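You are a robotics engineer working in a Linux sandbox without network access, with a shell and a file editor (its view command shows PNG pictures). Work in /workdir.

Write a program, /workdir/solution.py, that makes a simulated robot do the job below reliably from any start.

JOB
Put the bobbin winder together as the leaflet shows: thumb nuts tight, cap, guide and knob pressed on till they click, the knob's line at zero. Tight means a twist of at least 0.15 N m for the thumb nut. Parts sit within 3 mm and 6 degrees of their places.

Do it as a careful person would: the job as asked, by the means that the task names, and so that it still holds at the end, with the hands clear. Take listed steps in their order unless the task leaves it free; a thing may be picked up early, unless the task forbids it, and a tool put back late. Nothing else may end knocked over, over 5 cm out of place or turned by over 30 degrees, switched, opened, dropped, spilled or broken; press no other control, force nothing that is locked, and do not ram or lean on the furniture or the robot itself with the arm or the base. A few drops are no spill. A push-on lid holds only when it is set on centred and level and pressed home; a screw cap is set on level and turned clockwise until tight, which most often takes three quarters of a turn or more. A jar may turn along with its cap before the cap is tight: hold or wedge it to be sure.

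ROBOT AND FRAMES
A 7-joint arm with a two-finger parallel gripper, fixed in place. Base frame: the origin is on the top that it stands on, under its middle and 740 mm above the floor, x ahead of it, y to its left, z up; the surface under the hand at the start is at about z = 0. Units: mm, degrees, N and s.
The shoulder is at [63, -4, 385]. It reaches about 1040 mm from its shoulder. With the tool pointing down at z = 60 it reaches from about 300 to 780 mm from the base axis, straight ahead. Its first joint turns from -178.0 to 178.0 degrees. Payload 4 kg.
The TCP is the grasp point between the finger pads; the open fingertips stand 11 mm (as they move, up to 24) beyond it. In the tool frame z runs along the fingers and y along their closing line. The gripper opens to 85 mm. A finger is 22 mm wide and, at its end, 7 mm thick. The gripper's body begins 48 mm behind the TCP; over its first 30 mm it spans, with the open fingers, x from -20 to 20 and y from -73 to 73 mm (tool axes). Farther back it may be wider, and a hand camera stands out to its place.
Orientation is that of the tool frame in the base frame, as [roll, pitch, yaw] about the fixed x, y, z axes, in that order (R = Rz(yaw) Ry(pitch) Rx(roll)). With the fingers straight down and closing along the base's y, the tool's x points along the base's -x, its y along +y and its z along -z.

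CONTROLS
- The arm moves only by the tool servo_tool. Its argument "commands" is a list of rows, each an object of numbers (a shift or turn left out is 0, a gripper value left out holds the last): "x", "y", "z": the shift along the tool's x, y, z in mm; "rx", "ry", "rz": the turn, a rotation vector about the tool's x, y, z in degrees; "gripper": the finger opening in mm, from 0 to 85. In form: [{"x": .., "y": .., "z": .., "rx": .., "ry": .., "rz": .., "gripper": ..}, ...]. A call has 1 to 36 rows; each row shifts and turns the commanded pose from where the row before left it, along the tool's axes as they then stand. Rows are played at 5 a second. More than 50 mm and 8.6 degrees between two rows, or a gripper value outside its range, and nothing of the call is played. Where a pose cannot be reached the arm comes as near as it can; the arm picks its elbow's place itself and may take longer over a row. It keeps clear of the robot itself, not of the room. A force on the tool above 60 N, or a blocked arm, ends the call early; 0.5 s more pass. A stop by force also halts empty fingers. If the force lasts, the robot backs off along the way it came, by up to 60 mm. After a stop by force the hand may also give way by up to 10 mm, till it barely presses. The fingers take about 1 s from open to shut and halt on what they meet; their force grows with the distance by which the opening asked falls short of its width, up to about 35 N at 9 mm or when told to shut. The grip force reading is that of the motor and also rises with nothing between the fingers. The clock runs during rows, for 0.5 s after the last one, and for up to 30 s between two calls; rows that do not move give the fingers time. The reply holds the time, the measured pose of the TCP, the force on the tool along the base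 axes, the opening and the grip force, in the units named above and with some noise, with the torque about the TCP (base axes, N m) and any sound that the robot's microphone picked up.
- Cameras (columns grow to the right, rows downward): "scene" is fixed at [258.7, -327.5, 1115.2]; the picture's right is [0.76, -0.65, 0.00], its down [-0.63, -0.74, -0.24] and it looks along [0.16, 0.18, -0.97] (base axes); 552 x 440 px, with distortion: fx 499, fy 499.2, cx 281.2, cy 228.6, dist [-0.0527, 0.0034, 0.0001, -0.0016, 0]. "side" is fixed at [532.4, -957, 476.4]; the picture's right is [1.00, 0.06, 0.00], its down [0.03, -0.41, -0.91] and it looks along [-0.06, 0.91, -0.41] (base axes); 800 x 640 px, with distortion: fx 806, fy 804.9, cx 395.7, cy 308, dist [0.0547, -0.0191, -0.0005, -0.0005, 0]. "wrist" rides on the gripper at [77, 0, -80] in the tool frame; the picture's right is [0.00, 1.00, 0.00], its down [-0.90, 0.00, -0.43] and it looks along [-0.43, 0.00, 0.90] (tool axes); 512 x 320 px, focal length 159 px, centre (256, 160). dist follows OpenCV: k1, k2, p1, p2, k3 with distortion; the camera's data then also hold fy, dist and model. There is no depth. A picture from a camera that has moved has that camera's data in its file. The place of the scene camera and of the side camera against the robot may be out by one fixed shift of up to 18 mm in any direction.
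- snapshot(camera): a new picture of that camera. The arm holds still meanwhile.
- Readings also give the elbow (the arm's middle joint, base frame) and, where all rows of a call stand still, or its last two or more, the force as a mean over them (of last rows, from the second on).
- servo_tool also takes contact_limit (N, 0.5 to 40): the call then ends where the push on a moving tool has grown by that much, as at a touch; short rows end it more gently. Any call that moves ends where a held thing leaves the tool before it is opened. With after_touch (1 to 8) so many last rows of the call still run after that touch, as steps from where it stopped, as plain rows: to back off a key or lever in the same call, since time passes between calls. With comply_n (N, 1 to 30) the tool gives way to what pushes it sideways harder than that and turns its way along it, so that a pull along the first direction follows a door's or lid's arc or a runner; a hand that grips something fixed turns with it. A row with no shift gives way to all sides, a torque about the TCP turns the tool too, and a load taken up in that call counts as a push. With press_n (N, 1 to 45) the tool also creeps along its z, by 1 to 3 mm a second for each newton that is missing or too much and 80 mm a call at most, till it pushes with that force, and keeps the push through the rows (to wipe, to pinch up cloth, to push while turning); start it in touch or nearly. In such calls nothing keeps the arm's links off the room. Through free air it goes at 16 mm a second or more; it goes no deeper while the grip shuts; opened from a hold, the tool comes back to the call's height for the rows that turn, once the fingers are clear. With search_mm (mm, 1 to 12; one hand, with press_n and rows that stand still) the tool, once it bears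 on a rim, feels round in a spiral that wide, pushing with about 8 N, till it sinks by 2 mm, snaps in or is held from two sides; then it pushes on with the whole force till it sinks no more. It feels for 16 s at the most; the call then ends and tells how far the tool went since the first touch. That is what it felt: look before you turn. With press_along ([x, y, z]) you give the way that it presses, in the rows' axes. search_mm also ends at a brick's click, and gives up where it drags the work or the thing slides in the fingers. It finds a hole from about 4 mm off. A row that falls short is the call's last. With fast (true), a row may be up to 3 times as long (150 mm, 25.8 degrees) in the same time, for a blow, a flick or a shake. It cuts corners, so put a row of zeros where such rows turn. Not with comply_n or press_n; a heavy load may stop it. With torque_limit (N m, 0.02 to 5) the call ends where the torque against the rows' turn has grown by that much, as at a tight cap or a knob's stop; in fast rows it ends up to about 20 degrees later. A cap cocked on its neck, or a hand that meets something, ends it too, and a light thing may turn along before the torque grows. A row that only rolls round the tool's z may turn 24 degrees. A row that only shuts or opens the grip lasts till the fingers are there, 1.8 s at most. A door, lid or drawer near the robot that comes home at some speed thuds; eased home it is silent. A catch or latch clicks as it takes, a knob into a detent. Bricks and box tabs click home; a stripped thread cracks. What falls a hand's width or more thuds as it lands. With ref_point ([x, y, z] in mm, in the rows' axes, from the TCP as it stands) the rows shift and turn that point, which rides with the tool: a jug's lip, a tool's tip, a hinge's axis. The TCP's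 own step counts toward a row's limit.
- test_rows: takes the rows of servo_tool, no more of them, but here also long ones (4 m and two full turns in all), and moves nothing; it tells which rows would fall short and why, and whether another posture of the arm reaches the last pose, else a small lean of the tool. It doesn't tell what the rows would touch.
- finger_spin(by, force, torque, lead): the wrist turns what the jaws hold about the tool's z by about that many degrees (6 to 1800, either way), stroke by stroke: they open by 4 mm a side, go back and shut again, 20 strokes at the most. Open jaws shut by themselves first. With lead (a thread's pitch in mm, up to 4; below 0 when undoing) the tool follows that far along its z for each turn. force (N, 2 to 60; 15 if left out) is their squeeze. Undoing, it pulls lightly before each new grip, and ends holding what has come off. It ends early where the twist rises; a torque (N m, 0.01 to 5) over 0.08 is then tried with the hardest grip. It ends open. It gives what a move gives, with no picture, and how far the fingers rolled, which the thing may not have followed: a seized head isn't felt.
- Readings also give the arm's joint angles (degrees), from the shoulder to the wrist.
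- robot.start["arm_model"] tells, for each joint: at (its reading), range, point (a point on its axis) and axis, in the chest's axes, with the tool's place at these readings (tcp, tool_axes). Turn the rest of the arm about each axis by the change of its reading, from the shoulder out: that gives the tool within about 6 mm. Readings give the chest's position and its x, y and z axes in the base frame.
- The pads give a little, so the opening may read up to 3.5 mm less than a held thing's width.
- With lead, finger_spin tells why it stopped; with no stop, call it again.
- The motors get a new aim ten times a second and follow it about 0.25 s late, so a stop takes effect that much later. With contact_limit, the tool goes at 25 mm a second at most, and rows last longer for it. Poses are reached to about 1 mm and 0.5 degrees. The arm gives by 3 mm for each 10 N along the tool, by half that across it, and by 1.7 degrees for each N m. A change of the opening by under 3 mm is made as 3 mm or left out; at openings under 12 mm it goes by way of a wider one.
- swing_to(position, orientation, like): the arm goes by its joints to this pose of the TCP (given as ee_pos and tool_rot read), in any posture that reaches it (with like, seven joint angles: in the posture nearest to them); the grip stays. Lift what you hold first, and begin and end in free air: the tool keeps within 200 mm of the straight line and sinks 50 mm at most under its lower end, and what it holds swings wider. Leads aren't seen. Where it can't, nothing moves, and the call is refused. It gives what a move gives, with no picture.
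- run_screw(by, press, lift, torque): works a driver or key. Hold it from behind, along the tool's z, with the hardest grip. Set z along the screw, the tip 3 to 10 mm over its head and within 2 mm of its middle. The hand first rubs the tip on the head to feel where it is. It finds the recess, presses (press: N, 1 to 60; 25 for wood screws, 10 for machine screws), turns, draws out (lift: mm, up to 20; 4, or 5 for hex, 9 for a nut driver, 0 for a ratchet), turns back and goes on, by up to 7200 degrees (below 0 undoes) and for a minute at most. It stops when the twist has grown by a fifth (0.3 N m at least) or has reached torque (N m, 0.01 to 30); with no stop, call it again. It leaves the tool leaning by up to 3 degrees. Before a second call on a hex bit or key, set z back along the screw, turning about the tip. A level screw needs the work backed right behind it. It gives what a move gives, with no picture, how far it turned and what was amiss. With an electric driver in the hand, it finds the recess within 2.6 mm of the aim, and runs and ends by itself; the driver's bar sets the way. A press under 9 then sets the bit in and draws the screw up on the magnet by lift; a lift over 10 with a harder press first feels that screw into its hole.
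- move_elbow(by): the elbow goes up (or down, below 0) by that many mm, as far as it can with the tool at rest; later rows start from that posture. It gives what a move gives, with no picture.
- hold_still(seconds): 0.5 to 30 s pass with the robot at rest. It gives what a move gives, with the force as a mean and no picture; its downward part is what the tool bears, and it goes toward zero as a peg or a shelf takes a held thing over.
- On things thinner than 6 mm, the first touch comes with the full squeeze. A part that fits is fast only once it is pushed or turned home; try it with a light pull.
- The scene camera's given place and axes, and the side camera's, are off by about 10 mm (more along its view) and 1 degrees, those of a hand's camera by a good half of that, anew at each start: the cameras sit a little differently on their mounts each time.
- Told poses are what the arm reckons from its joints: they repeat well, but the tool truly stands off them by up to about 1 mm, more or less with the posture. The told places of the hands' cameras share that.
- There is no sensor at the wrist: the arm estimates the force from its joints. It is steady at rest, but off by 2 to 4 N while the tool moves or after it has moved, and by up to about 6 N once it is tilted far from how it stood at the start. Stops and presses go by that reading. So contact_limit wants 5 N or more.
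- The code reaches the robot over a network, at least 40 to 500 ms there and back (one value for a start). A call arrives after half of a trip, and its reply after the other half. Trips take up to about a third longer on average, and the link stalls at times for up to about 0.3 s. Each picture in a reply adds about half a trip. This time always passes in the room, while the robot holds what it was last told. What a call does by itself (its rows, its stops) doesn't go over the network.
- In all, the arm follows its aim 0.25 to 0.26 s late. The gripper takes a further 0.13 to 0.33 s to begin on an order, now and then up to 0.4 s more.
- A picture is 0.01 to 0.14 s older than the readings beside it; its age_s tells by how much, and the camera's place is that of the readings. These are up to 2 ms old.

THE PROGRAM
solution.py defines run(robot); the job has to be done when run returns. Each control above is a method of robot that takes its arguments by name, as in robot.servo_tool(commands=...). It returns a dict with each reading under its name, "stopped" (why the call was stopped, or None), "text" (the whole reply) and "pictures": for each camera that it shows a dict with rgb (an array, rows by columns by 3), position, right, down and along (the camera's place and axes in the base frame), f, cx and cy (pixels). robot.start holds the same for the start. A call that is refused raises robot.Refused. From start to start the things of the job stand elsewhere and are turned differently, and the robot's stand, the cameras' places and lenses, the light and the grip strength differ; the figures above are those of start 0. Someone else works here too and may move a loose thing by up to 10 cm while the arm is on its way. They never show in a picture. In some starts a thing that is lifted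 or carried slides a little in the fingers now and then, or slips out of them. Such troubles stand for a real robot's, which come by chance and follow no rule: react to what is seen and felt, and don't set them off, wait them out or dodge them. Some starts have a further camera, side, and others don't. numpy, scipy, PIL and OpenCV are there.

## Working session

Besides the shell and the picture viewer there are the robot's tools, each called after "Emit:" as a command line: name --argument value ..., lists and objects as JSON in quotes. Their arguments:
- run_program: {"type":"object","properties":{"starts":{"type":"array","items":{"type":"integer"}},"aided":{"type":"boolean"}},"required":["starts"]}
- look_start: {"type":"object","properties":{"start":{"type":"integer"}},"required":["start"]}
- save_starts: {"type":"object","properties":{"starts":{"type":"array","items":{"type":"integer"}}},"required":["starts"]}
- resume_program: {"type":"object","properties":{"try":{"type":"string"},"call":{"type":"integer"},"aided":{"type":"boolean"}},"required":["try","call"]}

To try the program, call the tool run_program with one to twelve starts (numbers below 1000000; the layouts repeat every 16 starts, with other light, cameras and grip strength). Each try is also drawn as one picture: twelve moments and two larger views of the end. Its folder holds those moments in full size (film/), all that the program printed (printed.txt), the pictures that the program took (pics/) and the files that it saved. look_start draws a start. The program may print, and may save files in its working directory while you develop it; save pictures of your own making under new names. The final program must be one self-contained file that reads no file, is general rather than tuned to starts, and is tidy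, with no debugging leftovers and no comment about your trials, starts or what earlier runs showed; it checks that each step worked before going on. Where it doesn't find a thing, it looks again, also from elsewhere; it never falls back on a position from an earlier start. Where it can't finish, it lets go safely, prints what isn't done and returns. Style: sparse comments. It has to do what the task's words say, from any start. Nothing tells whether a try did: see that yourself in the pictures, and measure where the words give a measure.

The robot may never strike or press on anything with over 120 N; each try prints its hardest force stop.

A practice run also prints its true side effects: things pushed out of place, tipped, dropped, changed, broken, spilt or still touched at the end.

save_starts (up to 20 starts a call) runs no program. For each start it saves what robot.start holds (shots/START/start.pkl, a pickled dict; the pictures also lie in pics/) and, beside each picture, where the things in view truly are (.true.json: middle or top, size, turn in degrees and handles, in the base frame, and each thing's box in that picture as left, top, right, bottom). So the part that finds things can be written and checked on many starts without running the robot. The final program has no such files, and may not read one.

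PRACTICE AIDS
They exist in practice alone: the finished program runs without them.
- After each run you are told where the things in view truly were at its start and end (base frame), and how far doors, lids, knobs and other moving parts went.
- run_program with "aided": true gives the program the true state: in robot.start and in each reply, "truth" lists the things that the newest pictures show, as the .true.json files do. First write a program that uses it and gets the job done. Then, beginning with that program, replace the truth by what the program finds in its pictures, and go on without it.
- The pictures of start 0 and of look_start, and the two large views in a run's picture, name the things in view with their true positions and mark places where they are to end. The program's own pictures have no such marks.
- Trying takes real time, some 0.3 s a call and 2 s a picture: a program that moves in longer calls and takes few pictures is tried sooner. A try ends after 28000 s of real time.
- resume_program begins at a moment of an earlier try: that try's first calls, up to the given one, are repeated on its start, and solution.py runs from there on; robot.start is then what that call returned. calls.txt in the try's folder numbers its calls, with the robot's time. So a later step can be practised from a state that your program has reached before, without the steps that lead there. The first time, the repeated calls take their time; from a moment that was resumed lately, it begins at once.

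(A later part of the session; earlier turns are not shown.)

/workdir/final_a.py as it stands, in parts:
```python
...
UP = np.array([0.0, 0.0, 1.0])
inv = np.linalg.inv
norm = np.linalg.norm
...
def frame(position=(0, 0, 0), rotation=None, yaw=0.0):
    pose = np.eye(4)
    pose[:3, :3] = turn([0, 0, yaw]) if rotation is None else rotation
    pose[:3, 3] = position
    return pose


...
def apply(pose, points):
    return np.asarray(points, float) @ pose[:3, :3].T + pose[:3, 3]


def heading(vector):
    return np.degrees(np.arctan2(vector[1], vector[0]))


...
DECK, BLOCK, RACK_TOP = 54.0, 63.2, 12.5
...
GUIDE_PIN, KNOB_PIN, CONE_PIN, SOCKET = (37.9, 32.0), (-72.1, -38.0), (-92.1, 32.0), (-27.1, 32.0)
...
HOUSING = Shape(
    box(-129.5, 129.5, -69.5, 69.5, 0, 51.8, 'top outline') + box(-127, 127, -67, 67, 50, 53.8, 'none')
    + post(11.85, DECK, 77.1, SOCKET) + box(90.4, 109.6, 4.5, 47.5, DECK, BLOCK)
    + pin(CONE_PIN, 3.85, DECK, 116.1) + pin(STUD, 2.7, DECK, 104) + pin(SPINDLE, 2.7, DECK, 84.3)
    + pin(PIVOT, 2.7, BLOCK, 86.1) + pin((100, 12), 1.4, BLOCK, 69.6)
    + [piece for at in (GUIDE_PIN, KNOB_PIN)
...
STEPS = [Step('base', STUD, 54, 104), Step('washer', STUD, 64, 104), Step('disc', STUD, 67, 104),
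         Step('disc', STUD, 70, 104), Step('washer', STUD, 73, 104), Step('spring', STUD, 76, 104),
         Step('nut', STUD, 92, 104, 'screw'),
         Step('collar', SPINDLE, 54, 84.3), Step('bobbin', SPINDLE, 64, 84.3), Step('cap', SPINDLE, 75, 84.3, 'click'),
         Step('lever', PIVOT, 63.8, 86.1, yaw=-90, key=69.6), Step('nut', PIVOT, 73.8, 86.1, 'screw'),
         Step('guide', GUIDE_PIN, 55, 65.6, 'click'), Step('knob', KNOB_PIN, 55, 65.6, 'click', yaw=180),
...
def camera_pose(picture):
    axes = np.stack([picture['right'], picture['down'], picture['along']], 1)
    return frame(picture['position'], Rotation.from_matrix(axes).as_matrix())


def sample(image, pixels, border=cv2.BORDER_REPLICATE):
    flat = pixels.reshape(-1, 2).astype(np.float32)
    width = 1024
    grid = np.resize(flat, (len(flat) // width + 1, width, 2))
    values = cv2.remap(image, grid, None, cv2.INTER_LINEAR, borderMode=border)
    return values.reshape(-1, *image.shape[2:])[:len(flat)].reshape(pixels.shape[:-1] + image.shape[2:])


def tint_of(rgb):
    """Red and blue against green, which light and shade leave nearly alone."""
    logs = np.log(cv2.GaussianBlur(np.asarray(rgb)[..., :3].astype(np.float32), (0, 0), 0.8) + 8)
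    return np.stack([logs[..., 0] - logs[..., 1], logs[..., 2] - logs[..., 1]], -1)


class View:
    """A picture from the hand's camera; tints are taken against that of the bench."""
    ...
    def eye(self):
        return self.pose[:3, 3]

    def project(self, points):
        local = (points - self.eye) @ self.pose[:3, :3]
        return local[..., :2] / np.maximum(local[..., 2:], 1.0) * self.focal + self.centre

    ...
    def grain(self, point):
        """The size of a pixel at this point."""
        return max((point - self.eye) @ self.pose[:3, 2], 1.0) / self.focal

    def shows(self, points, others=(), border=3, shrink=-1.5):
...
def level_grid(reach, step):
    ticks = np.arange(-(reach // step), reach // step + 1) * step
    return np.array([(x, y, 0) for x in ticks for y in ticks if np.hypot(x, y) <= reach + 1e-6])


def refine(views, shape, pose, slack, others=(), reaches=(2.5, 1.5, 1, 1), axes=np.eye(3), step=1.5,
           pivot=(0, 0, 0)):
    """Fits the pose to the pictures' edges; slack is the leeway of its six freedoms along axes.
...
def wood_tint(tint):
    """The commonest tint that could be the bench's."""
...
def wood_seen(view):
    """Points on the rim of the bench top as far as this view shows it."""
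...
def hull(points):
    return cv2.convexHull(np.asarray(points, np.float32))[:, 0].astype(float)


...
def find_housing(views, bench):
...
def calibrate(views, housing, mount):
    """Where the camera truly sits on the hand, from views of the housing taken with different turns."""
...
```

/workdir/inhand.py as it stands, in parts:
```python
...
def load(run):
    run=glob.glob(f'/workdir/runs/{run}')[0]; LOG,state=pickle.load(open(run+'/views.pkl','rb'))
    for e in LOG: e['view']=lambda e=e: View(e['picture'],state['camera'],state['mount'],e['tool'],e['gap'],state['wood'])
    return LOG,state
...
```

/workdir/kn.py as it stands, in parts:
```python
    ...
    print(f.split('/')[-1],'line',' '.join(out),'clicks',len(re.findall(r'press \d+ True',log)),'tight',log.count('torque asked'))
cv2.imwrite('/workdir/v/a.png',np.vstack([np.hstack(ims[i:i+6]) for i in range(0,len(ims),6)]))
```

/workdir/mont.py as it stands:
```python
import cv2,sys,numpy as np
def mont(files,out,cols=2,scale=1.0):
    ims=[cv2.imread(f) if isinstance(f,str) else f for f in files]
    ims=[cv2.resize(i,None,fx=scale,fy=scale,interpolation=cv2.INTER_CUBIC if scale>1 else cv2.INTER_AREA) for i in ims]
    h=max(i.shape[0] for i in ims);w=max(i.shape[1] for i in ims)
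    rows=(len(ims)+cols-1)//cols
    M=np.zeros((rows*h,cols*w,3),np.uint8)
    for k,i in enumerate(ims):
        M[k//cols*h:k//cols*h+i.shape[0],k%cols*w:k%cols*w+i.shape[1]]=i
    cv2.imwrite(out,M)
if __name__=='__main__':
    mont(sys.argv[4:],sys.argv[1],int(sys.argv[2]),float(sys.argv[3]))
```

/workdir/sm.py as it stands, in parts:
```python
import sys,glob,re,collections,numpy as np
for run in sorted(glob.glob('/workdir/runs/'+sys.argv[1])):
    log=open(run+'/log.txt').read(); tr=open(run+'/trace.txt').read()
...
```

Emit:
run_program --starts '[164,165,166,167,168,169,170,171,172,173,174,175]'

```text
start 164: the program ran to its end; ended at 1590 s after 751 calls; force stops 0; side effects: none; picture: runs/049_start164/film.png
truly, at the start (base frame, mm): winder housing middle [431.0, -92.0, 58.0], turned -45.0 degrees; tension base middle [249.0, 28.0, 5.0], turned -46.0 degrees; felt washer middle [303.0, 223.0, 26.0], turned -47.0 degrees; tension disc middle [262.0, 267.0, 26.0], turned -47.0 degrees; tension disc middle [344.0, 179.0, 26.0], turned -47.0 degrees; felt washer middle [385.0, 135.0, 26.0], turned -47.0 degrees; tension spring middle [484.0, 35.0, 8.0], turned 140.0 degrees; stop lever middle [409.0, -305.0, 5.0], turned -78.0 degrees; drive collar middle [658.0, -342.0, 5.0], turned -153.0 degrees; empty bobbin middle [588.0, -175.0, 6.0], turned -18.0 degrees; felt pad middle [381.0, 318.0, 5.0], turned -95.0 degrees; cone holder middle [263.0, -151.0, 21.0], turned 42.0 degrees; quilting thread cone middle [175.0, 378.0, 50.0], turned -76.0 degrees; square mast middle [228.0, 303.0, 89.0], turned -47.0 degrees; eyelet bar middle [802.0, -225.0, 14.0], turned -123.0 degrees; thumb nut middle [171.0, -13.0, 7.0], turned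 -113.0 degrees
truly, at the end (base frame, mm): winder housing middle [431.0, -92.0, 58.0], turned -45.0 degrees; tension base middle [410.0, -123.0, 59.0], turned -91.0 degrees; felt washer middle [411.0, -123.0, 74.0], turned -106.0 degrees; tension disc middle [410.0, -123.0, 71.0], turned -61.0 degrees; tension disc middle [410.0, -123.0, 68.0], turned -91.0 degrees; felt washer middle [410.0, -123.0, 65.0], turned -91.0 degrees; tension spring middle [411.0, -123.0, 84.0], turned -25.0 degrees; stop lever middle [513.0, -152.0, 69.0], turned -136.0 degrees; drive collar middle [470.0, -185.0, 59.0], turned 13.0 degrees; empty bobbin middle [470.0, -186.0, 70.0], turned 27.0 degrees; felt pad middle [388.0, -4.0, 59.0], turned -148.0 degrees; cone holder middle [390.0, -4.0, 84.0], turned 71.0 degrees; quilting thread cone middle [389.0, -4.0, 113.0], turned -61.0 degrees; square mast middle [434.0, -51.0, 129.0], turned -136.0 degrees; eyelet bar middle [434.0, -50.0, 198.0], turned -46.0 degrees; thumb nut middle [411.0, -123.0, 99.0], turned 161.0 degrees
The bobbin winder is assembled.

start 165: the program ran to its end; ended at 2066 s after 1016 calls; force stops 0; side effects: none; picture: runs/049_start165/film.png
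truly, at the start (base frame, mm): winder housing middle [486.0, -62.0, 58.0], turned 124.0 degrees; tension base middle [426.0, 157.0, 5.0], turned 66.0 degrees; felt washer middle [269.0, 282.0, 26.0], turned -44.0 degrees; tension disc middle [226.0, 323.0, 26.0], turned -44.0 degrees; tension disc middle [313.0, 240.0, 26.0], turned -44.0 degrees; felt washer middle [356.0, 199.0, 26.0], turned -44.0 degrees; tension spring middle [383.0, 279.0, 8.0], turned 18.0 degrees; stop lever middle [509.0, -380.0, 5.0], turned 86.0 degrees; drive collar middle [599.0, 19.0, 5.0], turned -77.0 degrees; empty bobbin middle [374.0, -335.0, 6.0], turned -115.0 degrees; felt pad middle [323.0, 96.0, 5.0], turned 55.0 degrees; cone holder middle [232.0, 219.0, 21.0], turned -173.0 degrees; quilting thread cone middle [26.0, 325.0, 50.0], turned 19.0 degrees; square mast middle [190.0, 358.0, 89.0], turned -44.0 degrees; eyelet bar middle [727.0, -200.0, 14.0], turned 109.0 degrees; thumb nut middle [178.0, 74.0, 7.0], turned -49.0 degrees
truly, at the end (base frame, mm): winder housing middle [486.0, -62.0, 58.0], turned 124.0 degrees; tension base middle [512.0, -36.0, 59.0], turned 34.0 degrees; felt washer middle [511.0, -35.0, 74.0], turned -103.0 degrees; tension disc middle [511.0, -36.0, 71.0], turned -57.0 degrees; tension disc middle [512.0, -35.0, 68.0], turned -102.0 degrees; felt washer middle [511.0, -36.0, 65.0], turned -73.0 degrees; tension spring middle [511.0, -35.0, 84.0], turned -127.0 degrees; stop lever middle [417.0, 12.0, 69.0], turned 33.0 degrees; drive collar middle [466.0, 37.0, 59.0], turned -58.0 degrees; empty bobbin middle [465.0, 37.0, 70.0], turned -50.0 degrees; felt pad middle [510.0, -156.0, 59.0], turned 52.0 degrees; cone holder middle [510.0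, -156.0, 84.0], turned 122.0 degrees; quilting thread cone middle [509.0, -155.0, 113.0], turned -57.0 degrees; square mast middle [474.0, -103.0, 129.0], turned 33.0 degrees; eyelet bar middle [474.0, -103.0, 198.0], turned 123.0 degrees; thumb nut middle [400.0, 1.0, 81.0], turned -92.0 degrees
The bobbin winder is assembled.

start 166: the program ran to its end; ended at 1674 s after 819 calls; force stops 0; side effects: none; picture: runs/049_start166/film.png
truly, at the start (base frame, mm): winder housing middle [613.0, -88.0, 58.0], turned 127.0 degrees; tension base middle [324.0, 316.0, 5.0], turned -138.0 degrees; felt washer middle [286.0, 258.0, 26.0], turned -45.0 degrees; tension disc middle [244.0, 301.0, 26.0], turned -45.0 degrees; tension disc middle [329.0, 216.0, 26.0], turned -45.0 degrees; felt washer middle [371.0, 173.0, 26.0], turned -45.0 degrees; tension spring middle [137.0, 257.0, 8.0], turned -86.0 degrees; stop lever middle [422.0, -332.0, 5.0], turned -80.0 degrees; drive collar middle [536.0, 91.0, 5.0], turned -37.0 degrees; empty bobbin middle [440.0, -270.0, 6.0], turned -113.0 degrees; felt pad middle [372.0, 67.0, 5.0], turned -143.0 degrees; cone holder middle [203.0, 5.0, 21.0], turned -163.0 degrees; quilting thread cone middle [63.0, 284.0, 50.0], turned 76.0 degrees; square mast middle [209.0, 336.0, 89.0], turned -45.0 degrees; eyelet bar middle [699.0, -437.0, 14.0], turned -121.0 degrees; thumb nut middle [290.0, 22.0, 7.0], turned 59.0 degrees
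truly, at the end (base frame, mm): winder housing middle [613.0, -88.0, 58.0], turned 127.0 degrees; tension base middle [637.0, -60.0, 59.0], turned 138.0 degrees; felt washer middle [637.0, -60.0, 74.0], turned -99.0 degrees; tension disc middle [636.0, -60.0, 71.0], turned -55.0 degrees; tension disc middle [636.0, -60.0, 68.0], turned -99.0 degrees; felt washer middle [636.0, -60.0, 65.0], turned -84.0 degrees; tension spring middle [636.0, -60.0, 84.0], turned 104.0 degrees; stop lever middle [541.0, -17.0, 69.0], turned 36.0 degrees; drive collar middle [588.0, 10.0, 59.0], turned -60.0 degrees; empty bobbin middle [588.0, 10.0, 70.0], turned 68.0 degrees; felt pad middle [642.0, -180.0, 59.0], turned 119.0 degrees; cone holder middle [642.0, -181.0, 84.0], turned 99.0 degrees; quilting thread cone middle [642.0, -180.0, 113.0], turned -38.0 degrees; square mast middle [604.0, -129.0, 129.0], turned -53.0 degrees; eyelet bar middle [603.0, -128.0, 198.0], turned -53.0 degrees; thumb nut middle [637.0, -60.0, 99.0], turned 25.0 degrees
The bobbin winder is assembled.

start 167: the program ran to its end; ended at 1630 s after 821 calls; force stops 0; side effects: none; picture: runs/049_start167/film.png
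truly, at the start (base frame, mm): winder housing middle [444.0, 320.0, 58.0], turned -92.0 degrees; tension base middle [558.0, 326.0, 5.0], turned -63.0 degrees; felt washer middle [764.0, 120.0, 26.0], turned -177.0 degrees; tension disc middle [823.0, 123.0, 26.0], turned -177.0 degrees; tension disc middle [704.0, 117.0, 26.0], turned -177.0 degrees; felt washer middle [644.0, 114.0, 26.0], turned -177.0 degrees; tension spring middle [687.0, 25.0, 8.0], turned -47.0 degrees; stop lever middle [2.0, 260.0, 5.0], turned 180.0 degrees; drive collar middle [322.0, 245.0, 5.0], turned 95.0 degrees; empty bobbin middle [283.0, 379.0, 6.0], turned -76.0 degrees; felt pad middle [506.0, 75.0, 5.0], turned -88.0 degrees; cone holder middle [821.0, 328.0, 21.0], turned -102.0 degrees; quilting thread cone middle [608.0, 226.0, 50.0], turned 15.0 degrees; square mast middle [873.0, 126.0, 89.0], turned -177.0 degrees; eyelet bar middle [233.0, 145.0, 14.0], turned -135.0 degrees; thumb nut middle [679.0, 265.0, 7.0], turned 179.0 degrees
truly, at the end (base frame, mm): winder housing middle [444.0, 320.0, 58.0], turned -92.0 degrees; tension base middle [407.0, 313.0, 59.0], turned 40.0 degrees; felt washer middle [408.0, 313.0, 74.0], turned 102.0 degrees; tension disc middle [407.0, 313.0, 71.0], turned 73.0 degrees; tension disc middle [407.0, 313.0, 68.0], turned -47.0 degrees; felt washer middle [407.0, 314.0, 65.0], turned -63.0 degrees; tension spring middle [408.0, 313.0, 84.0], turned -50.0 degrees; stop lever middle [456.0, 219.0, 69.0], turned 178.0 degrees; drive collar middle [402.0, 227.0, 59.0], turned 107.0 degrees; empty bobbin middle [402.0, 228.0, 70.0], turned -93.0 degrees; felt pad middle [479.0, 411.0, 59.0], turned -49.0 degrees; cone holder middle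 [480.0, 411.0, 84.0], turned 30.0 degrees; quilting thread cone middle [480.0, 410.0, 113.0], turned -17.0 degrees; square mast middle [476.0, 346.0, 129.0], turned -92.0 degrees; eyelet bar middle [477.0, 345.0, 198.0], turned -92.0 degrees; thumb nut middle [407.0, 313.0, 99.0], turned -62.0 degrees
The bobbin winder is assembled.

start 168: the program ran to its end; ended at 1556 s after 776 calls; force stops 0; side effects: none; picture: runs/049_start168/film.png
truly, at the start (base frame, mm): winder housing middle [496.0, -124.0, 58.0], turned 46.0 degrees; tension base middle [255.0, -204.0, 5.0], turned 118.0 degrees; felt washer middle [286.0, 187.0, 26.0], turned -45.0 degrees; tension disc middle [244.0, 230.0, 26.0], turned -45.0 degrees; tension disc middle [329.0, 145.0, 26.0], turned -45.0 degrees; felt washer middle [371.0, 103.0, 26.0], turned -45.0 degrees; tension spring middle [438.0, 3.0, 8.0], turned -111.0 degrees; stop lever middle [391.0, -30.0, 5.0], turned 126.0 degrees; drive collar middle [592.0, -351.0, 5.0], turned -157.0 degrees; empty bobbin middle [319.0, -345.0, 6.0], turned -88.0 degrees; felt pad middle [191.0, -61.0, 5.0], turned 83.0 degrees; cone holder middle [506.0, 38.0, 21.0], turned -74.0 degrees; quilting thread cone middle [329.0, 405.0, 50.0], turned -79.0 degrees; square mast middle [209.0, 265.0, 89.0], turned -45.0 degrees; eyelet bar middle [808.0, -201.0, 14.0], turned 161.0 degrees; thumb nut middle [202.0, 105.0, 7.0], turned 137.0 degrees
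truly, at the end (base frame, mm): winder housing middle [496.0, -124.0, 58.0], turned 46.0 degrees; tension base middle [528.0, -144.0, 59.0], turned 148.0 degrees; felt washer middle [527.0, -144.0, 74.0], turned -105.0 degrees; tension disc middle [528.0, -144.0, 71.0], turned -60.0 degrees; tension disc middle [528.0, -144.0, 68.0], turned -90.0 degrees; felt washer middle [528.0, -143.0, 65.0], turned -74.0 degrees; stop lever middle [555.0, -42.0, 69.0], turned -45.0 degrees; drive collar middle [589.0, -83.0, 59.0], turned -156.0 degrees; empty bobbin middle [589.0, -84.0, 70.0], turned -179.0 degrees; felt pad middle [408.0, -167.0, 59.0], turned 95.0 degrees; cone holder middle [409.0, -168.0, 84.0], turned 31.0 degrees; quilting thread cone middle [409.0, -168.0, 113.0], turned 130.0 degrees; square mast middle [454.0, -121.0, 129.0], turned -134.0 degrees; eyelet bar middle [454.0, -121.0, 198.0], turned -135.0 degrees; thumb nut middle [527.0, -144.0, 99.0], turned 51.0 degrees; thumb nut middle [540.0, -28.0, 81.0], turned -111.0 degrees
The bobbin winder is assembled.

start 169: the program ran to its end; ended at 1636 s after 827 calls; force stops 0; side effects: none; picture: runs/049_start169/film.png
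truly, at the start (base frame, mm): winder housing middle [414.0, -39.0, 58.0], turned -45.0 degrees; tension base middle [513.0, 45.0, 5.0], turned 130.0 degrees; felt washer middle [289.0, 266.0, 26.0], turned -46.0 degrees; tension disc middle [247.0, 309.0, 26.0], turned -46.0 degrees; tension disc middle [331.0, 223.0, 26.0], turned -46.0 degrees; felt washer middle [373.0, 180.0, 26.0], turned -46.0 degrees; tension spring middle [224.0, -106.0, 8.0], turned 36.0 degrees; stop lever middle [308.0, -172.0, 5.0], turned 160.0 degrees; drive collar middle [603.0, -50.0, 5.0], turned 133.0 degrees; empty bobbin middle [499.0, -198.0, 6.0], turned -128.0 degrees; felt pad middle [397.0, 302.0, 5.0], turned 148.0 degrees; cone holder middle [286.0, 114.0, 21.0], turned -157.0 degrees; quilting thread cone middle [173.0, 255.0, 50.0], turned -21.0 degrees; square mast middle [213.0, 345.0, 89.0], turned -46.0 degrees; eyelet bar middle [769.0, -310.0, 14.0], turned 66.0 degrees; thumb nut middle [201.0, -47.0, 7.0], turned -170.0 degrees
truly, at the end (base frame, mm): winder housing middle [414.0, -39.0, 58.0], turned -45.0 degrees; tension base middle [394.0, -70.0, 59.0], turned 115.0 degrees; felt washer middle [394.0, -69.0, 74.0], turned -105.0 degrees; tension disc middle [395.0, -70.0, 71.0], turned -60.0 degrees; tension disc middle [394.0, -70.0, 68.0], turned -105.0 degrees; felt washer middle [394.0, -70.0, 65.0], turned -92.0 degrees; tension spring middle [394.0, -70.0, 84.0], turned 50.0 degrees; stop lever middle [495.0, -98.0, 69.0], turned -135.0 degrees; drive collar middle [453.0, -132.0, 59.0], turned -32.0 degrees; empty bobbin middle [453.0, -132.0, 70.0], turned -68.0 degrees; felt pad middle [371.0, 49.0, 59.0], turned 50.0 degrees; cone holder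 middle [371.0, 49.0, 84.0], turned -173.0 degrees; quilting thread cone middle [372.0, 48.0, 113.0], turned -126.0 degrees; square mast middle [417.0, 2.0, 129.0], turned 45.0 degrees; eyelet bar middle [417.0, 2.0, 198.0], turned -45.0 degrees; thumb nut middle [394.0, -70.0, 99.0], turned 157.0 degrees
The bobbin winder is assembled.

start 170: the program ran to its end; ended at 1752 s after 803 calls; force stops 0; side effects: none; picture: runs/049_start170/film.png
truly, at the start (base frame, mm): winder housing middle [268.0, -164.0, 58.0], turned -92.0 degrees; tension base middle [131.0, -251.0, 5.0], turned -113.0 degrees; felt washer middle [430.0, 202.0, 26.0], turned -84.0 degrees; tension disc middle [424.0, 262.0, 26.0], turned -84.0 degrees; tension disc middle [435.0, 143.0, 26.0], turned -84.0 degrees; felt washer middle [441.0, 83.0, 26.0], turned -84.0 degrees; tension spring middle [132.0, -58.0, 8.0], turned -53.0 degrees; stop lever middle [87.0, -174.0, 5.0], turned 76.0 degrees; drive collar middle [425.0, -30.0, 5.0], turned -62.0 degrees; empty bobbin middle [273.0, -399.0, 6.0], turned -135.0 degrees; felt pad middle [225.0, 64.0, 5.0], turned 148.0 degrees; cone holder middle [351.0, 18.0, 21.0], turned -178.0 degrees; quilting thread cone middle [222.0, 242.0, 50.0], turned -74.0 degrees; square mast middle [419.0, 312.0, 89.0], turned -84.0 degrees; eyelet bar middle [404.0, -200.0, 14.0], turned -80.0 degrees; thumb nut middle [348.0, 254.0, 7.0], turned 94.0 degrees
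truly, at the end (base frame, mm): winder housing middle [268.0, -164.0, 58.0], turned -92.0 degrees; tension base middle [232.0, -171.0, 59.0], turned -55.0 degrees; felt washer middle [232.0, -171.0, 74.0], turned -152.0 degrees; tension disc middle [232.0, -171.0, 71.0], turned -92.0 degrees; tension disc middle [231.0, -170.0, 68.0], turned -152.0 degrees; felt washer middle [231.0, -170.0, 65.0], turned -152.0 degrees; tension spring middle [232.0, -170.0, 84.0], turned 176.0 degrees; stop lever middle [280.0, -264.0, 69.0], turned 178.0 degrees; drive collar middle [226.0, -257.0, 59.0], turned -95.0 degrees; empty bobbin middle [226.0, -256.0, 70.0], turned -137.0 degrees; felt pad middle [304.0, -73.0, 59.0], turned 119.0 degrees; cone holder middle [303.0, -74.0, 84.0], turned 148.0 degrees; quilting thread cone middle [303.0, -74.0, 113.0], turned -151.0 degrees; square mast middle [301.0, -138.0, 129.0], turned -92.0 degrees; eyelet bar middle [301.0, -138.0, 198.0], turned -93.0 degrees; thumb nut middle [300.0, -265.0, 81.0], turned -154.0 degrees
The bobbin winder is assembled.

start 171: the program ran to its end; ended at 1507 s after 774 calls; force stops 0; side effects: none; picture: runs/049_start171/film.png
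truly, at the start (base frame, mm): winder housing middle [451.0, 55.0, 58.0], turned -59.0 degrees; tension base middle [268.0, 140.0, 5.0], turned 76.0 degrees; felt washer middle [232.0, 299.0, 26.0], turned -48.0 degrees; tension disc middle [192.0, 344.0, 26.0], turned -48.0 degrees; tension disc middle [272.0, 254.0, 26.0], turned -48.0 degrees; felt washer middle [312.0, 210.0, 26.0], turned -48.0 degrees; tension spring middle [10.0, 436.0, 8.0], turned 128.0 degrees; stop lever middle [336.0, -148.0, 5.0], turned -175.0 degrees; drive collar middle [571.0, -245.0, 5.0], turned 3.0 degrees; empty bobbin middle [413.0, -206.0, 6.0], turned 35.0 degrees; felt pad middle [166.0, -85.0, 5.0], turned 150.0 degrees; cone holder middle [297.0, 344.0, 21.0], turned -139.0 degrees; quilting thread cone middle [7.0, 269.0, 50.0], turned -23.0 degrees; square mast middle [159.0, 381.0, 89.0], turned -48.0 degrees; eyelet bar middle [710.0, -42.0, 14.0], turned -12.0 degrees; thumb nut middle [158.0, 222.0, 7.0], turned -20.0 degrees
truly, at the end (base frame, mm): winder housing middle [451.0, 55.0, 58.0], turned -59.0 degrees; tension base middle [425.0, 30.0, 59.0], turned 47.0 degrees; felt washer middle [424.0, 29.0, 74.0], turned -102.0 degrees; tension disc middle [424.0, 30.0, 71.0], turned -42.0 degrees; tension disc middle [424.0, 30.0, 68.0], turned -102.0 degrees; felt washer middle [424.0, 29.0, 65.0], turned -82.0 degrees; tension spring middle [424.0, 29.0, 84.0], turned -96.0 degrees; stop lever middle [517.0, -23.0, 69.0], turned -148.0 degrees; drive collar middle [467.0, -46.0, 59.0], turned -100.0 degrees; empty bobbin middle [467.0, -45.0, 70.0], turned 67.0 degrees; felt pad middle [431.0, 150.0, 59.0], turned -163.0 degrees; cone holder middle [431.0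, 150.0, 84.0], turned -168.0 degrees; quilting thread cone middle [430.0, 149.0, 113.0], turned -52.0 degrees; square mast middle [464.0, 94.0, 129.0], turned 121.0 degrees; eyelet bar middle [464.0, 95.0, 198.0], turned 121.0 degrees; thumb nut middle [424.0, 29.0, 99.0], turned -118.0 degrees
The bobbin winder is assembled.

start 172: the program ran to its end; ended at 1548 s after 745 calls; force stops 0; side effects: none; picture: runs/049_start172/film.png
truly, at the start (base frame, mm): winder housing middle [438.0, -64.0, 58.0], turned 71.0 degrees; tension base middle [446.0, 364.0, 5.0], turned -159.0 degrees; felt washer middle [251.0, 294.0, 26.0], turned -45.0 degrees; tension disc middle [208.0, 336.0, 26.0], turned -45.0 degrees; tension disc middle [293.0, 251.0, 26.0], turned -45.0 degrees; felt washer middle [336.0, 209.0, 26.0], turned -45.0 degrees; tension spring middle [188.0, 195.0, 8.0], turned -97.0 degrees; stop lever middle [626.0, -135.0, 5.0], turned -99.0 degrees; drive collar middle [585.0, -382.0, 5.0], turned 91.0 degrees; empty bobbin middle [324.0, -259.0, 6.0], turned 9.0 degrees; felt pad middle [240.0, 54.0, 5.0], turned -41.0 degrees; cone holder middle [83.0, 379.0, 21.0], turned 146.0 degrees; quilting thread cone middle [278.0, 478.0, 50.0], turned -75.0 degrees; square mast middle [173.0, 371.0, 89.0], turned -45.0 degrees; eyelet bar middle [724.0, -211.0, 14.0], turned -9.0 degrees; thumb nut middle [130.0, 297.0, 7.0], turned 25.0 degrees
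truly, at the end (base frame, mm): winder housing middle [437.0, -64.0, 58.0], turned 71.0 degrees; tension base middle [474.0, -69.0, 59.0], turned -28.0 degrees; felt washer middle [473.0, -68.0, 74.0], turned -110.0 degrees; tension disc middle [475.0, -68.0, 71.0], turned -50.0 degrees; tension disc middle [474.0, -68.0, 68.0], turned -94.0 degrees; felt washer middle [474.0, -68.0, 65.0], turned -79.0 degrees; tension spring middle [474.0, -69.0, 84.0], turned -162.0 degrees; stop lever middle [456.0, 35.0, 69.0], turned -20.0 degrees; drive collar middle [504.0, 12.0, 59.0], turned -4.0 degrees; empty bobbin middle [505.0, 13.0, 70.0], turned 41.0 degrees; felt pad middle [378.0, -140.0, 59.0], turned -51.0 degrees; cone holder middle [377.0, -141.0, 84.0], turned 52.0 degrees; quilting thread cone middle [377.0, -140.0, 113.0], turned -33.0 degrees; square mast middle [399.0, -79.0, 129.0], turned -109.0 degrees; eyelet bar middle [398.0, -79.0, 198.0], turned -109.0 degrees; thumb nut middle [474.0, -68.0, 99.0], turned 27.0 degrees
The bobbin winder is assembled.

start 173: the program ran to its end; ended at 1678 s after 847 calls; force stops 0; side effects: none; picture: runs/049_start173/film.png
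truly, at the start (base frame, mm): winder housing middle [177.0, -438.0, 58.0], turned 8.0 degrees; tension base middle [561.0, -40.0, 5.0], turned -108.0 degrees; felt washer middle [375.0, 34.0, 26.0], turned -88.0 degrees; tension disc middle [373.0, 94.0, 26.0], turned -88.0 degrees; tension disc middle [377.0, -25.0, 26.0], turned -88.0 degrees; felt washer middle [379.0, -85.0, 26.0], turned -88.0 degrees; tension spring middle [79.0, -317.0, 8.0], turned -160.0 degrees; stop lever middle [222.0, -560.0, 5.0], turned -165.0 degrees; drive collar middle [321.0, -255.0, 5.0], turned -82.0 degrees; empty bobbin middle [145.0, -580.0, 6.0], turned -130.0 degrees; felt pad middle [248.0, -245.0, 5.0], turned 125.0 degrees; cone holder middle [266.0, 207.0, 21.0], turned 56.0 degrees; quilting thread cone middle [456.0, 163.0, 50.0], turned -176.0 degrees; square mast middle [371.0, 144.0, 89.0], turned -88.0 degrees; eyelet bar middle [431.0, -526.0, 14.0], turned 94.0 degrees; thumb nut middle [403.0, -185.0, 7.0], turned 34.0 degrees
truly, at the end (base frame, mm): winder housing middle [177.0, -438.0, 58.0], turned 8.0 degrees; tension base middle [191.0, -472.0, 59.0], turned 95.0 degrees; felt washer middle [190.0, -472.0, 74.0], turned -157.0 degrees; tension disc middle [190.0, -472.0, 71.0], turned -127.0 degrees; tension disc middle [190.0, -472.0, 68.0], turned -173.0 degrees; felt washer middle [191.0, -472.0, 65.0], turned -144.0 degrees; tension spring middle [191.0, -472.0, 84.0], turned 117.0 degrees; stop lever middle [274.0, -407.0, 69.0], turned -82.0 degrees; drive collar middle [275.0, -461.0, 59.0], turned -105.0 degrees; empty bobbin middle [275.0, -461.0, 70.0], turned 57.0 degrees; felt pad middle [81.0, -420.0, 59.0], turned 125.0 degrees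; cone holder middle [82.0, -420.0, 84.0], turned 64.0 degrees; quilting thread cone middle [81.0, -420.0, 113.0], turned -107.0 degrees; square mast middle [146.0, -410.0, 129.0], turned -171.0 degrees; eyelet bar middle [146.0, -410.0, 198.0], turned 9.0 degrees; thumb nut middle [190.0, -472.0, 99.0], turned -52.0 degrees
The bobbin winder is assembled.

start 174: the program ran to its end; ended at 1784 s after 891 calls; force stops 0; side effects: none; picture: runs/049_start174/film.png
truly, at the start (base frame, mm): winder housing middle [520.0, -115.0, 58.0], turned 125.0 degrees; tension base middle [186.0, 164.0, 5.0], turned 138.0 degrees; felt washer middle [322.0, 223.0, 26.0], turned -45.0 degrees; tension disc middle [279.0, 265.0, 26.0], turned -45.0 degrees; tension disc middle [364.0, 180.0, 26.0], turned -45.0 degrees; felt washer middle [407.0, 138.0, 26.0], turned -45.0 degrees; tension spring middle [205.0, 238.0, 8.0], turned 69.0 degrees; stop lever middle [351.0, -212.0, 5.0], turned 81.0 degrees; drive collar middle [336.0, -126.0, 5.0], turned -148.0 degrees; empty bobbin middle [458.0, -304.0, 6.0], turned -90.0 degrees; felt pad middle [377.0, 304.0, 5.0], turned -84.0 degrees; cone holder middle [344.0, 1.0, 21.0], turned -177.0 degrees; quilting thread cone middle [464.0, 357.0, 50.0], turned -113.0 degrees; square mast middle [244.0, 301.0, 89.0], turned -45.0 degrees; eyelet bar middle [768.0, -256.0, 14.0], turned -40.0 degrees; thumb nut middle [224.0, 3.0, 7.0], turned 52.0 degrees
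truly, at the end (base frame, mm): winder housing middle [520.0, -115.0, 58.0], turned 125.0 degrees; tension base middle [545.0, -88.0, 59.0], turned -52.0 degrees; felt washer middle [545.0, -87.0, 74.0], turned -101.0 degrees; tension disc middle [545.0, -88.0, 71.0], turned -55.0 degrees; tension disc middle [545.0, -88.0, 68.0], turned -85.0 degrees; felt washer middle [544.0, -88.0, 65.0], turned -70.0 degrees; tension spring middle [545.0, -88.0, 84.0], turned -76.0 degrees; stop lever middle [450.0, -42.0, 69.0], turned 35.0 degrees; drive collar middle [497.0, -16.0, 59.0], turned -128.0 degrees; empty bobbin middle [497.0, -16.0, 70.0], turned -145.0 degrees; felt pad middle [546.0, -208.0, 59.0], turned -65.0 degrees; cone holder middle [546.0, -208.0, 84.0], turned 161.0 degrees; quilting thread cone middle [546.0, -208.0, 113.0], turned -163.0 degrees; square mast middle [509.0, -155.0, 129.0], turned -55.0 degrees; eyelet bar middle [509.0, -155.0, 198.0], turned -55.0 degrees; thumb nut middle [545.0, -87.0, 99.0], turned -19.0 degrees
The bobbin winder is assembled.

start 175: the program ran to its end; ended at 2167 s after 911 calls; force stops 0; side effects: none; picture: runs/049_start175/film.png
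truly, at the start (base frame, mm): winder housing middle [156.0, -243.0, 58.0], turned -178.0 degrees; tension base middle [340.0, -305.0, 5.0], turned 85.0 degrees; felt washer middle [368.0, 62.0, 26.0], turned -89.0 degrees; tension disc middle [367.0, 122.0, 26.0], turned -89.0 degrees; tension disc middle [369.0, 2.0, 26.0], turned -89.0 degrees; felt washer middle [370.0, -58.0, 26.0], turned -89.0 degrees; tension spring middle [466.0, -38.0, 8.0], turned 87.0 degrees; stop lever middle [382.0, -455.0, 5.0], turned 59.0 degrees; drive collar middle [216.0, -409.0, 5.0], turned 28.0 degrees; empty bobbin middle [40.0, -479.0, 6.0], turned 52.0 degrees; felt pad middle [360.0, -200.0, 5.0], turned 115.0 degrees; cone holder middle [219.0, -103.0, 21.0], turned -27.0 degrees; quilting thread cone middle [277.0, 130.0, 50.0], turned -93.0 degrees; square mast middle [367.0, 172.0, 89.0], turned -89.0 degrees; eyelet bar middle [401.0, -663.0, 14.0], turned -18.0 degrees; thumb nut middle [285.0, -48.0, 7.0], turned 88.0 degrees
truly, at the end (base frame, mm): winder housing middle [156.0, -244.0, 58.0], turned -178.0 degrees; tension base middle [147.0, -207.0, 59.0], turned 59.0 degrees; felt washer middle [147.0, -208.0, 74.0], turned -178.0 degrees; tension disc middle [147.0, -208.0, 71.0], turned -118.0 degrees; tension disc middle [147.0, -207.0, 68.0], turned -169.0 degrees; felt washer middle [147.0, -207.0, 65.0], turned -146.0 degrees; tension spring middle [147.0, -208.0, 84.0], turned -2.0 degrees; stop lever middle [57.0, -263.0, 69.0], turned 92.0 degrees; drive collar middle [60.0, -209.0, 59.0], turned 17.0 degrees; empty bobbin middle [60.0, -210.0, 70.0], turned 54.0 degrees; felt pad middle [249.0, -273.0, 59.0], turned 126.0 degrees; cone holder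 middle [249.0, -272.0, 84.0], turned -40.0 degrees; quilting thread cone middle [248.0, -272.0, 113.0], turned -106.0 degrees; square mast middle [184.0, -275.0, 129.0], turned -88.0 degrees; eyelet bar middle [184.0, -275.0, 198.0], turned 2.0 degrees; thumb nut middle [57.0, -283.0, 81.0], turned 28.0 degrees
The bobbin winder is assembled.
```

```bash
cd /workdir && cat dev.py | head -30; cat > kf.py <<'E'
"""kf.py RUNGLOB: offline check of final-build runs from their pictures: knob line, and fit of cap, guide, knob, nuts"""
import sys,glob,json,re
exec(open('/workdir/final_a.py').read())
CAM=frame([77,0,-80],Rotation.from_matrix(np.array([[0,1,0],[-.9,0,-.43],[-.43,0,.9]]).T).as_matrix())
def pics(run):
    out=[]
    for f in sorted(glob.glob(run+'/pics/*_wrist.json'),key=lambda f:int(f.split('/')[-1].split('_')[0])):
        p=json.load(open(f)); p['rgb']=cv2.imread(f[:-4]+'png')[...,::-1]; out.append(p)
    return out
rows=[]
for run in sorted(glob.glob('/workdir/runs/'+sys.argv[1])):
    P=pics(run); wood=wood_tint(tint_of(P[0]['rgb']))
    mk=lambda p,m,g=85: View(p,CAM,m,camera_pose(p)@inv(CAM),g,wood)
    V=[mk(p,np.eye(4)) for p in P[:26]]
    high=[v for v in V[1:] if v.tool[2,3]>330]
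    outline=hull(np.vstack([wood_seen(v) for v in high])); H=find_housing(high,outline)
    close=[v for v in V if norm(v.eye-apply(H,DECK*UP))<240][:7]
    mount,H=calibrate(close,H,np.eye(4))
    late=[mk(p,mount,40) for p in P[-45:]]
    parts=[(s.kind.shape,H@s.seat) for s in STEPS]
    # the last views of the finished winder
    res=[];ims=[]
    top=lambda H:apply(H,[*KNOB_PIN,72.6])
    cand=[v for v in late if v.shows(top(H)+level_grid(14,7),shrink=0).all() and norm(v.eye-top(H))<330]
    got=[]
    for v in sorted(cand,key=lambda v:v.grain(top(H))*norm(v.eye-top(H))/(v.eye-top(H))[2]):
        h,q=refine([v],HOUSING,H,(1.5,1.5,.6,0,0,.5),parts[:14],step=2,pivot=HOUSING.middle)
        x,y=np.meshgrid(np.arange(-26,26,.3),np.arange(26,-26,-.3))
        im=sample(v.rgb,v.project(apply(h,np.stack([x+KNOB_PIN[0],y+KNOB_PIN[1],0*x+72.6],-1)))); g=im.mean(-1)
        zone=(x>-11)&(x<-2.5)&(abs(y)<5); w=np.maximum(g-(g[zone].max()+np.percentile(g[zone],20))/2,0)*zone
        cols=w.sum(0)>0
        if cols.sum()>18 and np.median(g[np.hypot(x,y)<11])<0.7*g[zone].max() and g[np.hypot(x,y)<11].std()<45:
            yc=(w*y).sum(0)[cols]/w.sum(0)[cols]; res.append(f"{np.degrees(np.arctan(np.polyfit(x[0][cols],yc,1)[0])):.1f}@{v.grain(top(h)):.1f}")
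            ims.append(np.clip(im[...,::-1],0,255).astype(np.uint8).copy())
        if len(ims)==4: break
    while len(ims)<4: ims.append(np.zeros((174,174,3),np.uint8))
    cv2.putText(ims[0],run[-3:],(2,14),0,.5,(0,255,255),1)
    rows.append(np.hstack([cv2.resize(i,(174,174)) for i in ims]))
    print(run.split('/')[-1],'housing',H[:3,3].round(),round(heading(H[:,0])),'line',' '.join(res),flush=True)
if len(rows)%2: rows.append(rows[0]*0)
cv2.imwrite('/workdir/v/a.png',np.vstack([np.hstack(rows[i:i+2]) for i in range(0,len(rows),2)]))
E
OMP_NUM_THREADS=1 timeout 550 python kf.py '049_*'
```

```text
import glob,pickle
import numpy as np, cv2
np.set_printoptions(precision=2,suppress=True,linewidth=200)
def source(): return '\n\n'.join(open(f).read() for f in sorted(glob.glob('/workdir/src/*.py')))
exec(compile(source(),'lib','exec'))
from mont import mont
def draw(view,items,scale=3,crop=None,others=()):
    im=cv2.resize(view.rgb[...,::-1].astype(np.uint8),None,fx=scale,fy=scale,interpolation=cv2.INTER_CUBIC)
    for shape,pose in items:
        o=Outline(view,shape,pose,others,1.5)
        if not len(o.points): continue
        t,w=o.find(pose,1); m=abs(o.misses(pose,t))
        for u,ww,mm in zip((o.pixels(pose)+.5)*scale-.5,w,m):
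            cv2.circle(im,(int(u[0]*16),int(u[1]*16)),12,(0,255,0) if ww>0 and mm<.6 else (0,0,255),-1,cv2.LINE_AA,4)
    if crop is not None:
        u=view.project(np.array(crop[0],float)); h=crop[1]
        im=cv2.getRectSubPix(im,(2*h*scale,2*h*scale),tuple(float(a) for a in (np.round(u)*scale)))
    return im
def fit_dims(make,p0,data,sig=None,reaches=(3,2,1.5,1,1,1),verbose=True):
    """make(params, k)-> (shape,pose) for data item k=(view,others)"""
    names=list(p0); x=np.array([p0[n] for n in names],float); x0=x.copy()
    for reach in reaches:
        A=[];B=[];Wt=[]
        for k,(v,oth) in enumerate(data):
            sh,pose=make(dict(zip(names,x)),k); o=Outline(v,sh,pose,oth,1.5)
            if len(o.points)<4: continue
            t,w=o.find(pose,reach); r=o.misses(pose,t); eye=apply(inv(pose),v.eye)
            def segs(s): return [(p.low,p.high) for p in s.pieces],s.marks
            # express each point by its nearest model segment
            def allsegs(s):
049_start164 housing [430. -92.   0.] -45 line -0.0@1.2 -0.1@1.0 1.1@1.0 1.4@1.0
049_start165 housing [486. -63.  -0.] 123 line 2.2@1.5 -0.4@1.6 -1.4@1.7 -0.8@1.9
049_start166 housing [613. -88.   0.] 127 line -1.1@0.7 -2.3@0.9 -1.8@1.1 -0.0@1.2
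049_start167 housing [444. 321.  -0.] -92 line -14.0@0.9 0.1@0.9 -0.4@1.1 -0.1@0.8
049_start168 housing [ 497. -124.   -0.] 45 line -0.4@0.5 0.8@0.7 0.3@0.9 0.1@0.9
049_start169 housing [415. -39.  -0.] -45 line 0.4@1.2 0.1@0.9 0.3@1.3 0.0@1.4
049_start170 housing [ 268. -164.    0.] -92 line -0.1@1.2 1.3@0.9 2.0@1.4 1.6@1.5
049_start171 housing [451.  54.   0.] -58 line -0.7@0.9 -1.8@1.3 -1.0@1.3 1.2@1.1
049_start172 housing [438. -64.   0.] 70 line 1.5@0.5 0.0@0.8 1.9@0.7 -0.3@0.9
049_start173 housing [ 177. -437.    0.] 8 line -0.1@0.6 -0.3@0.7 0.5@0.8 0.4@0.7
049_start174 housing [ 519. -115.   -0.] 125 line 0.0@1.1 0.9@1.1 0.1@0.8 -0.4@1.0
049_start175 housing [ 157. -243.   -0.] -178 line -0.0@0.9 -1.9@1.0 -0.3@0.7 -1.5@1.2
```

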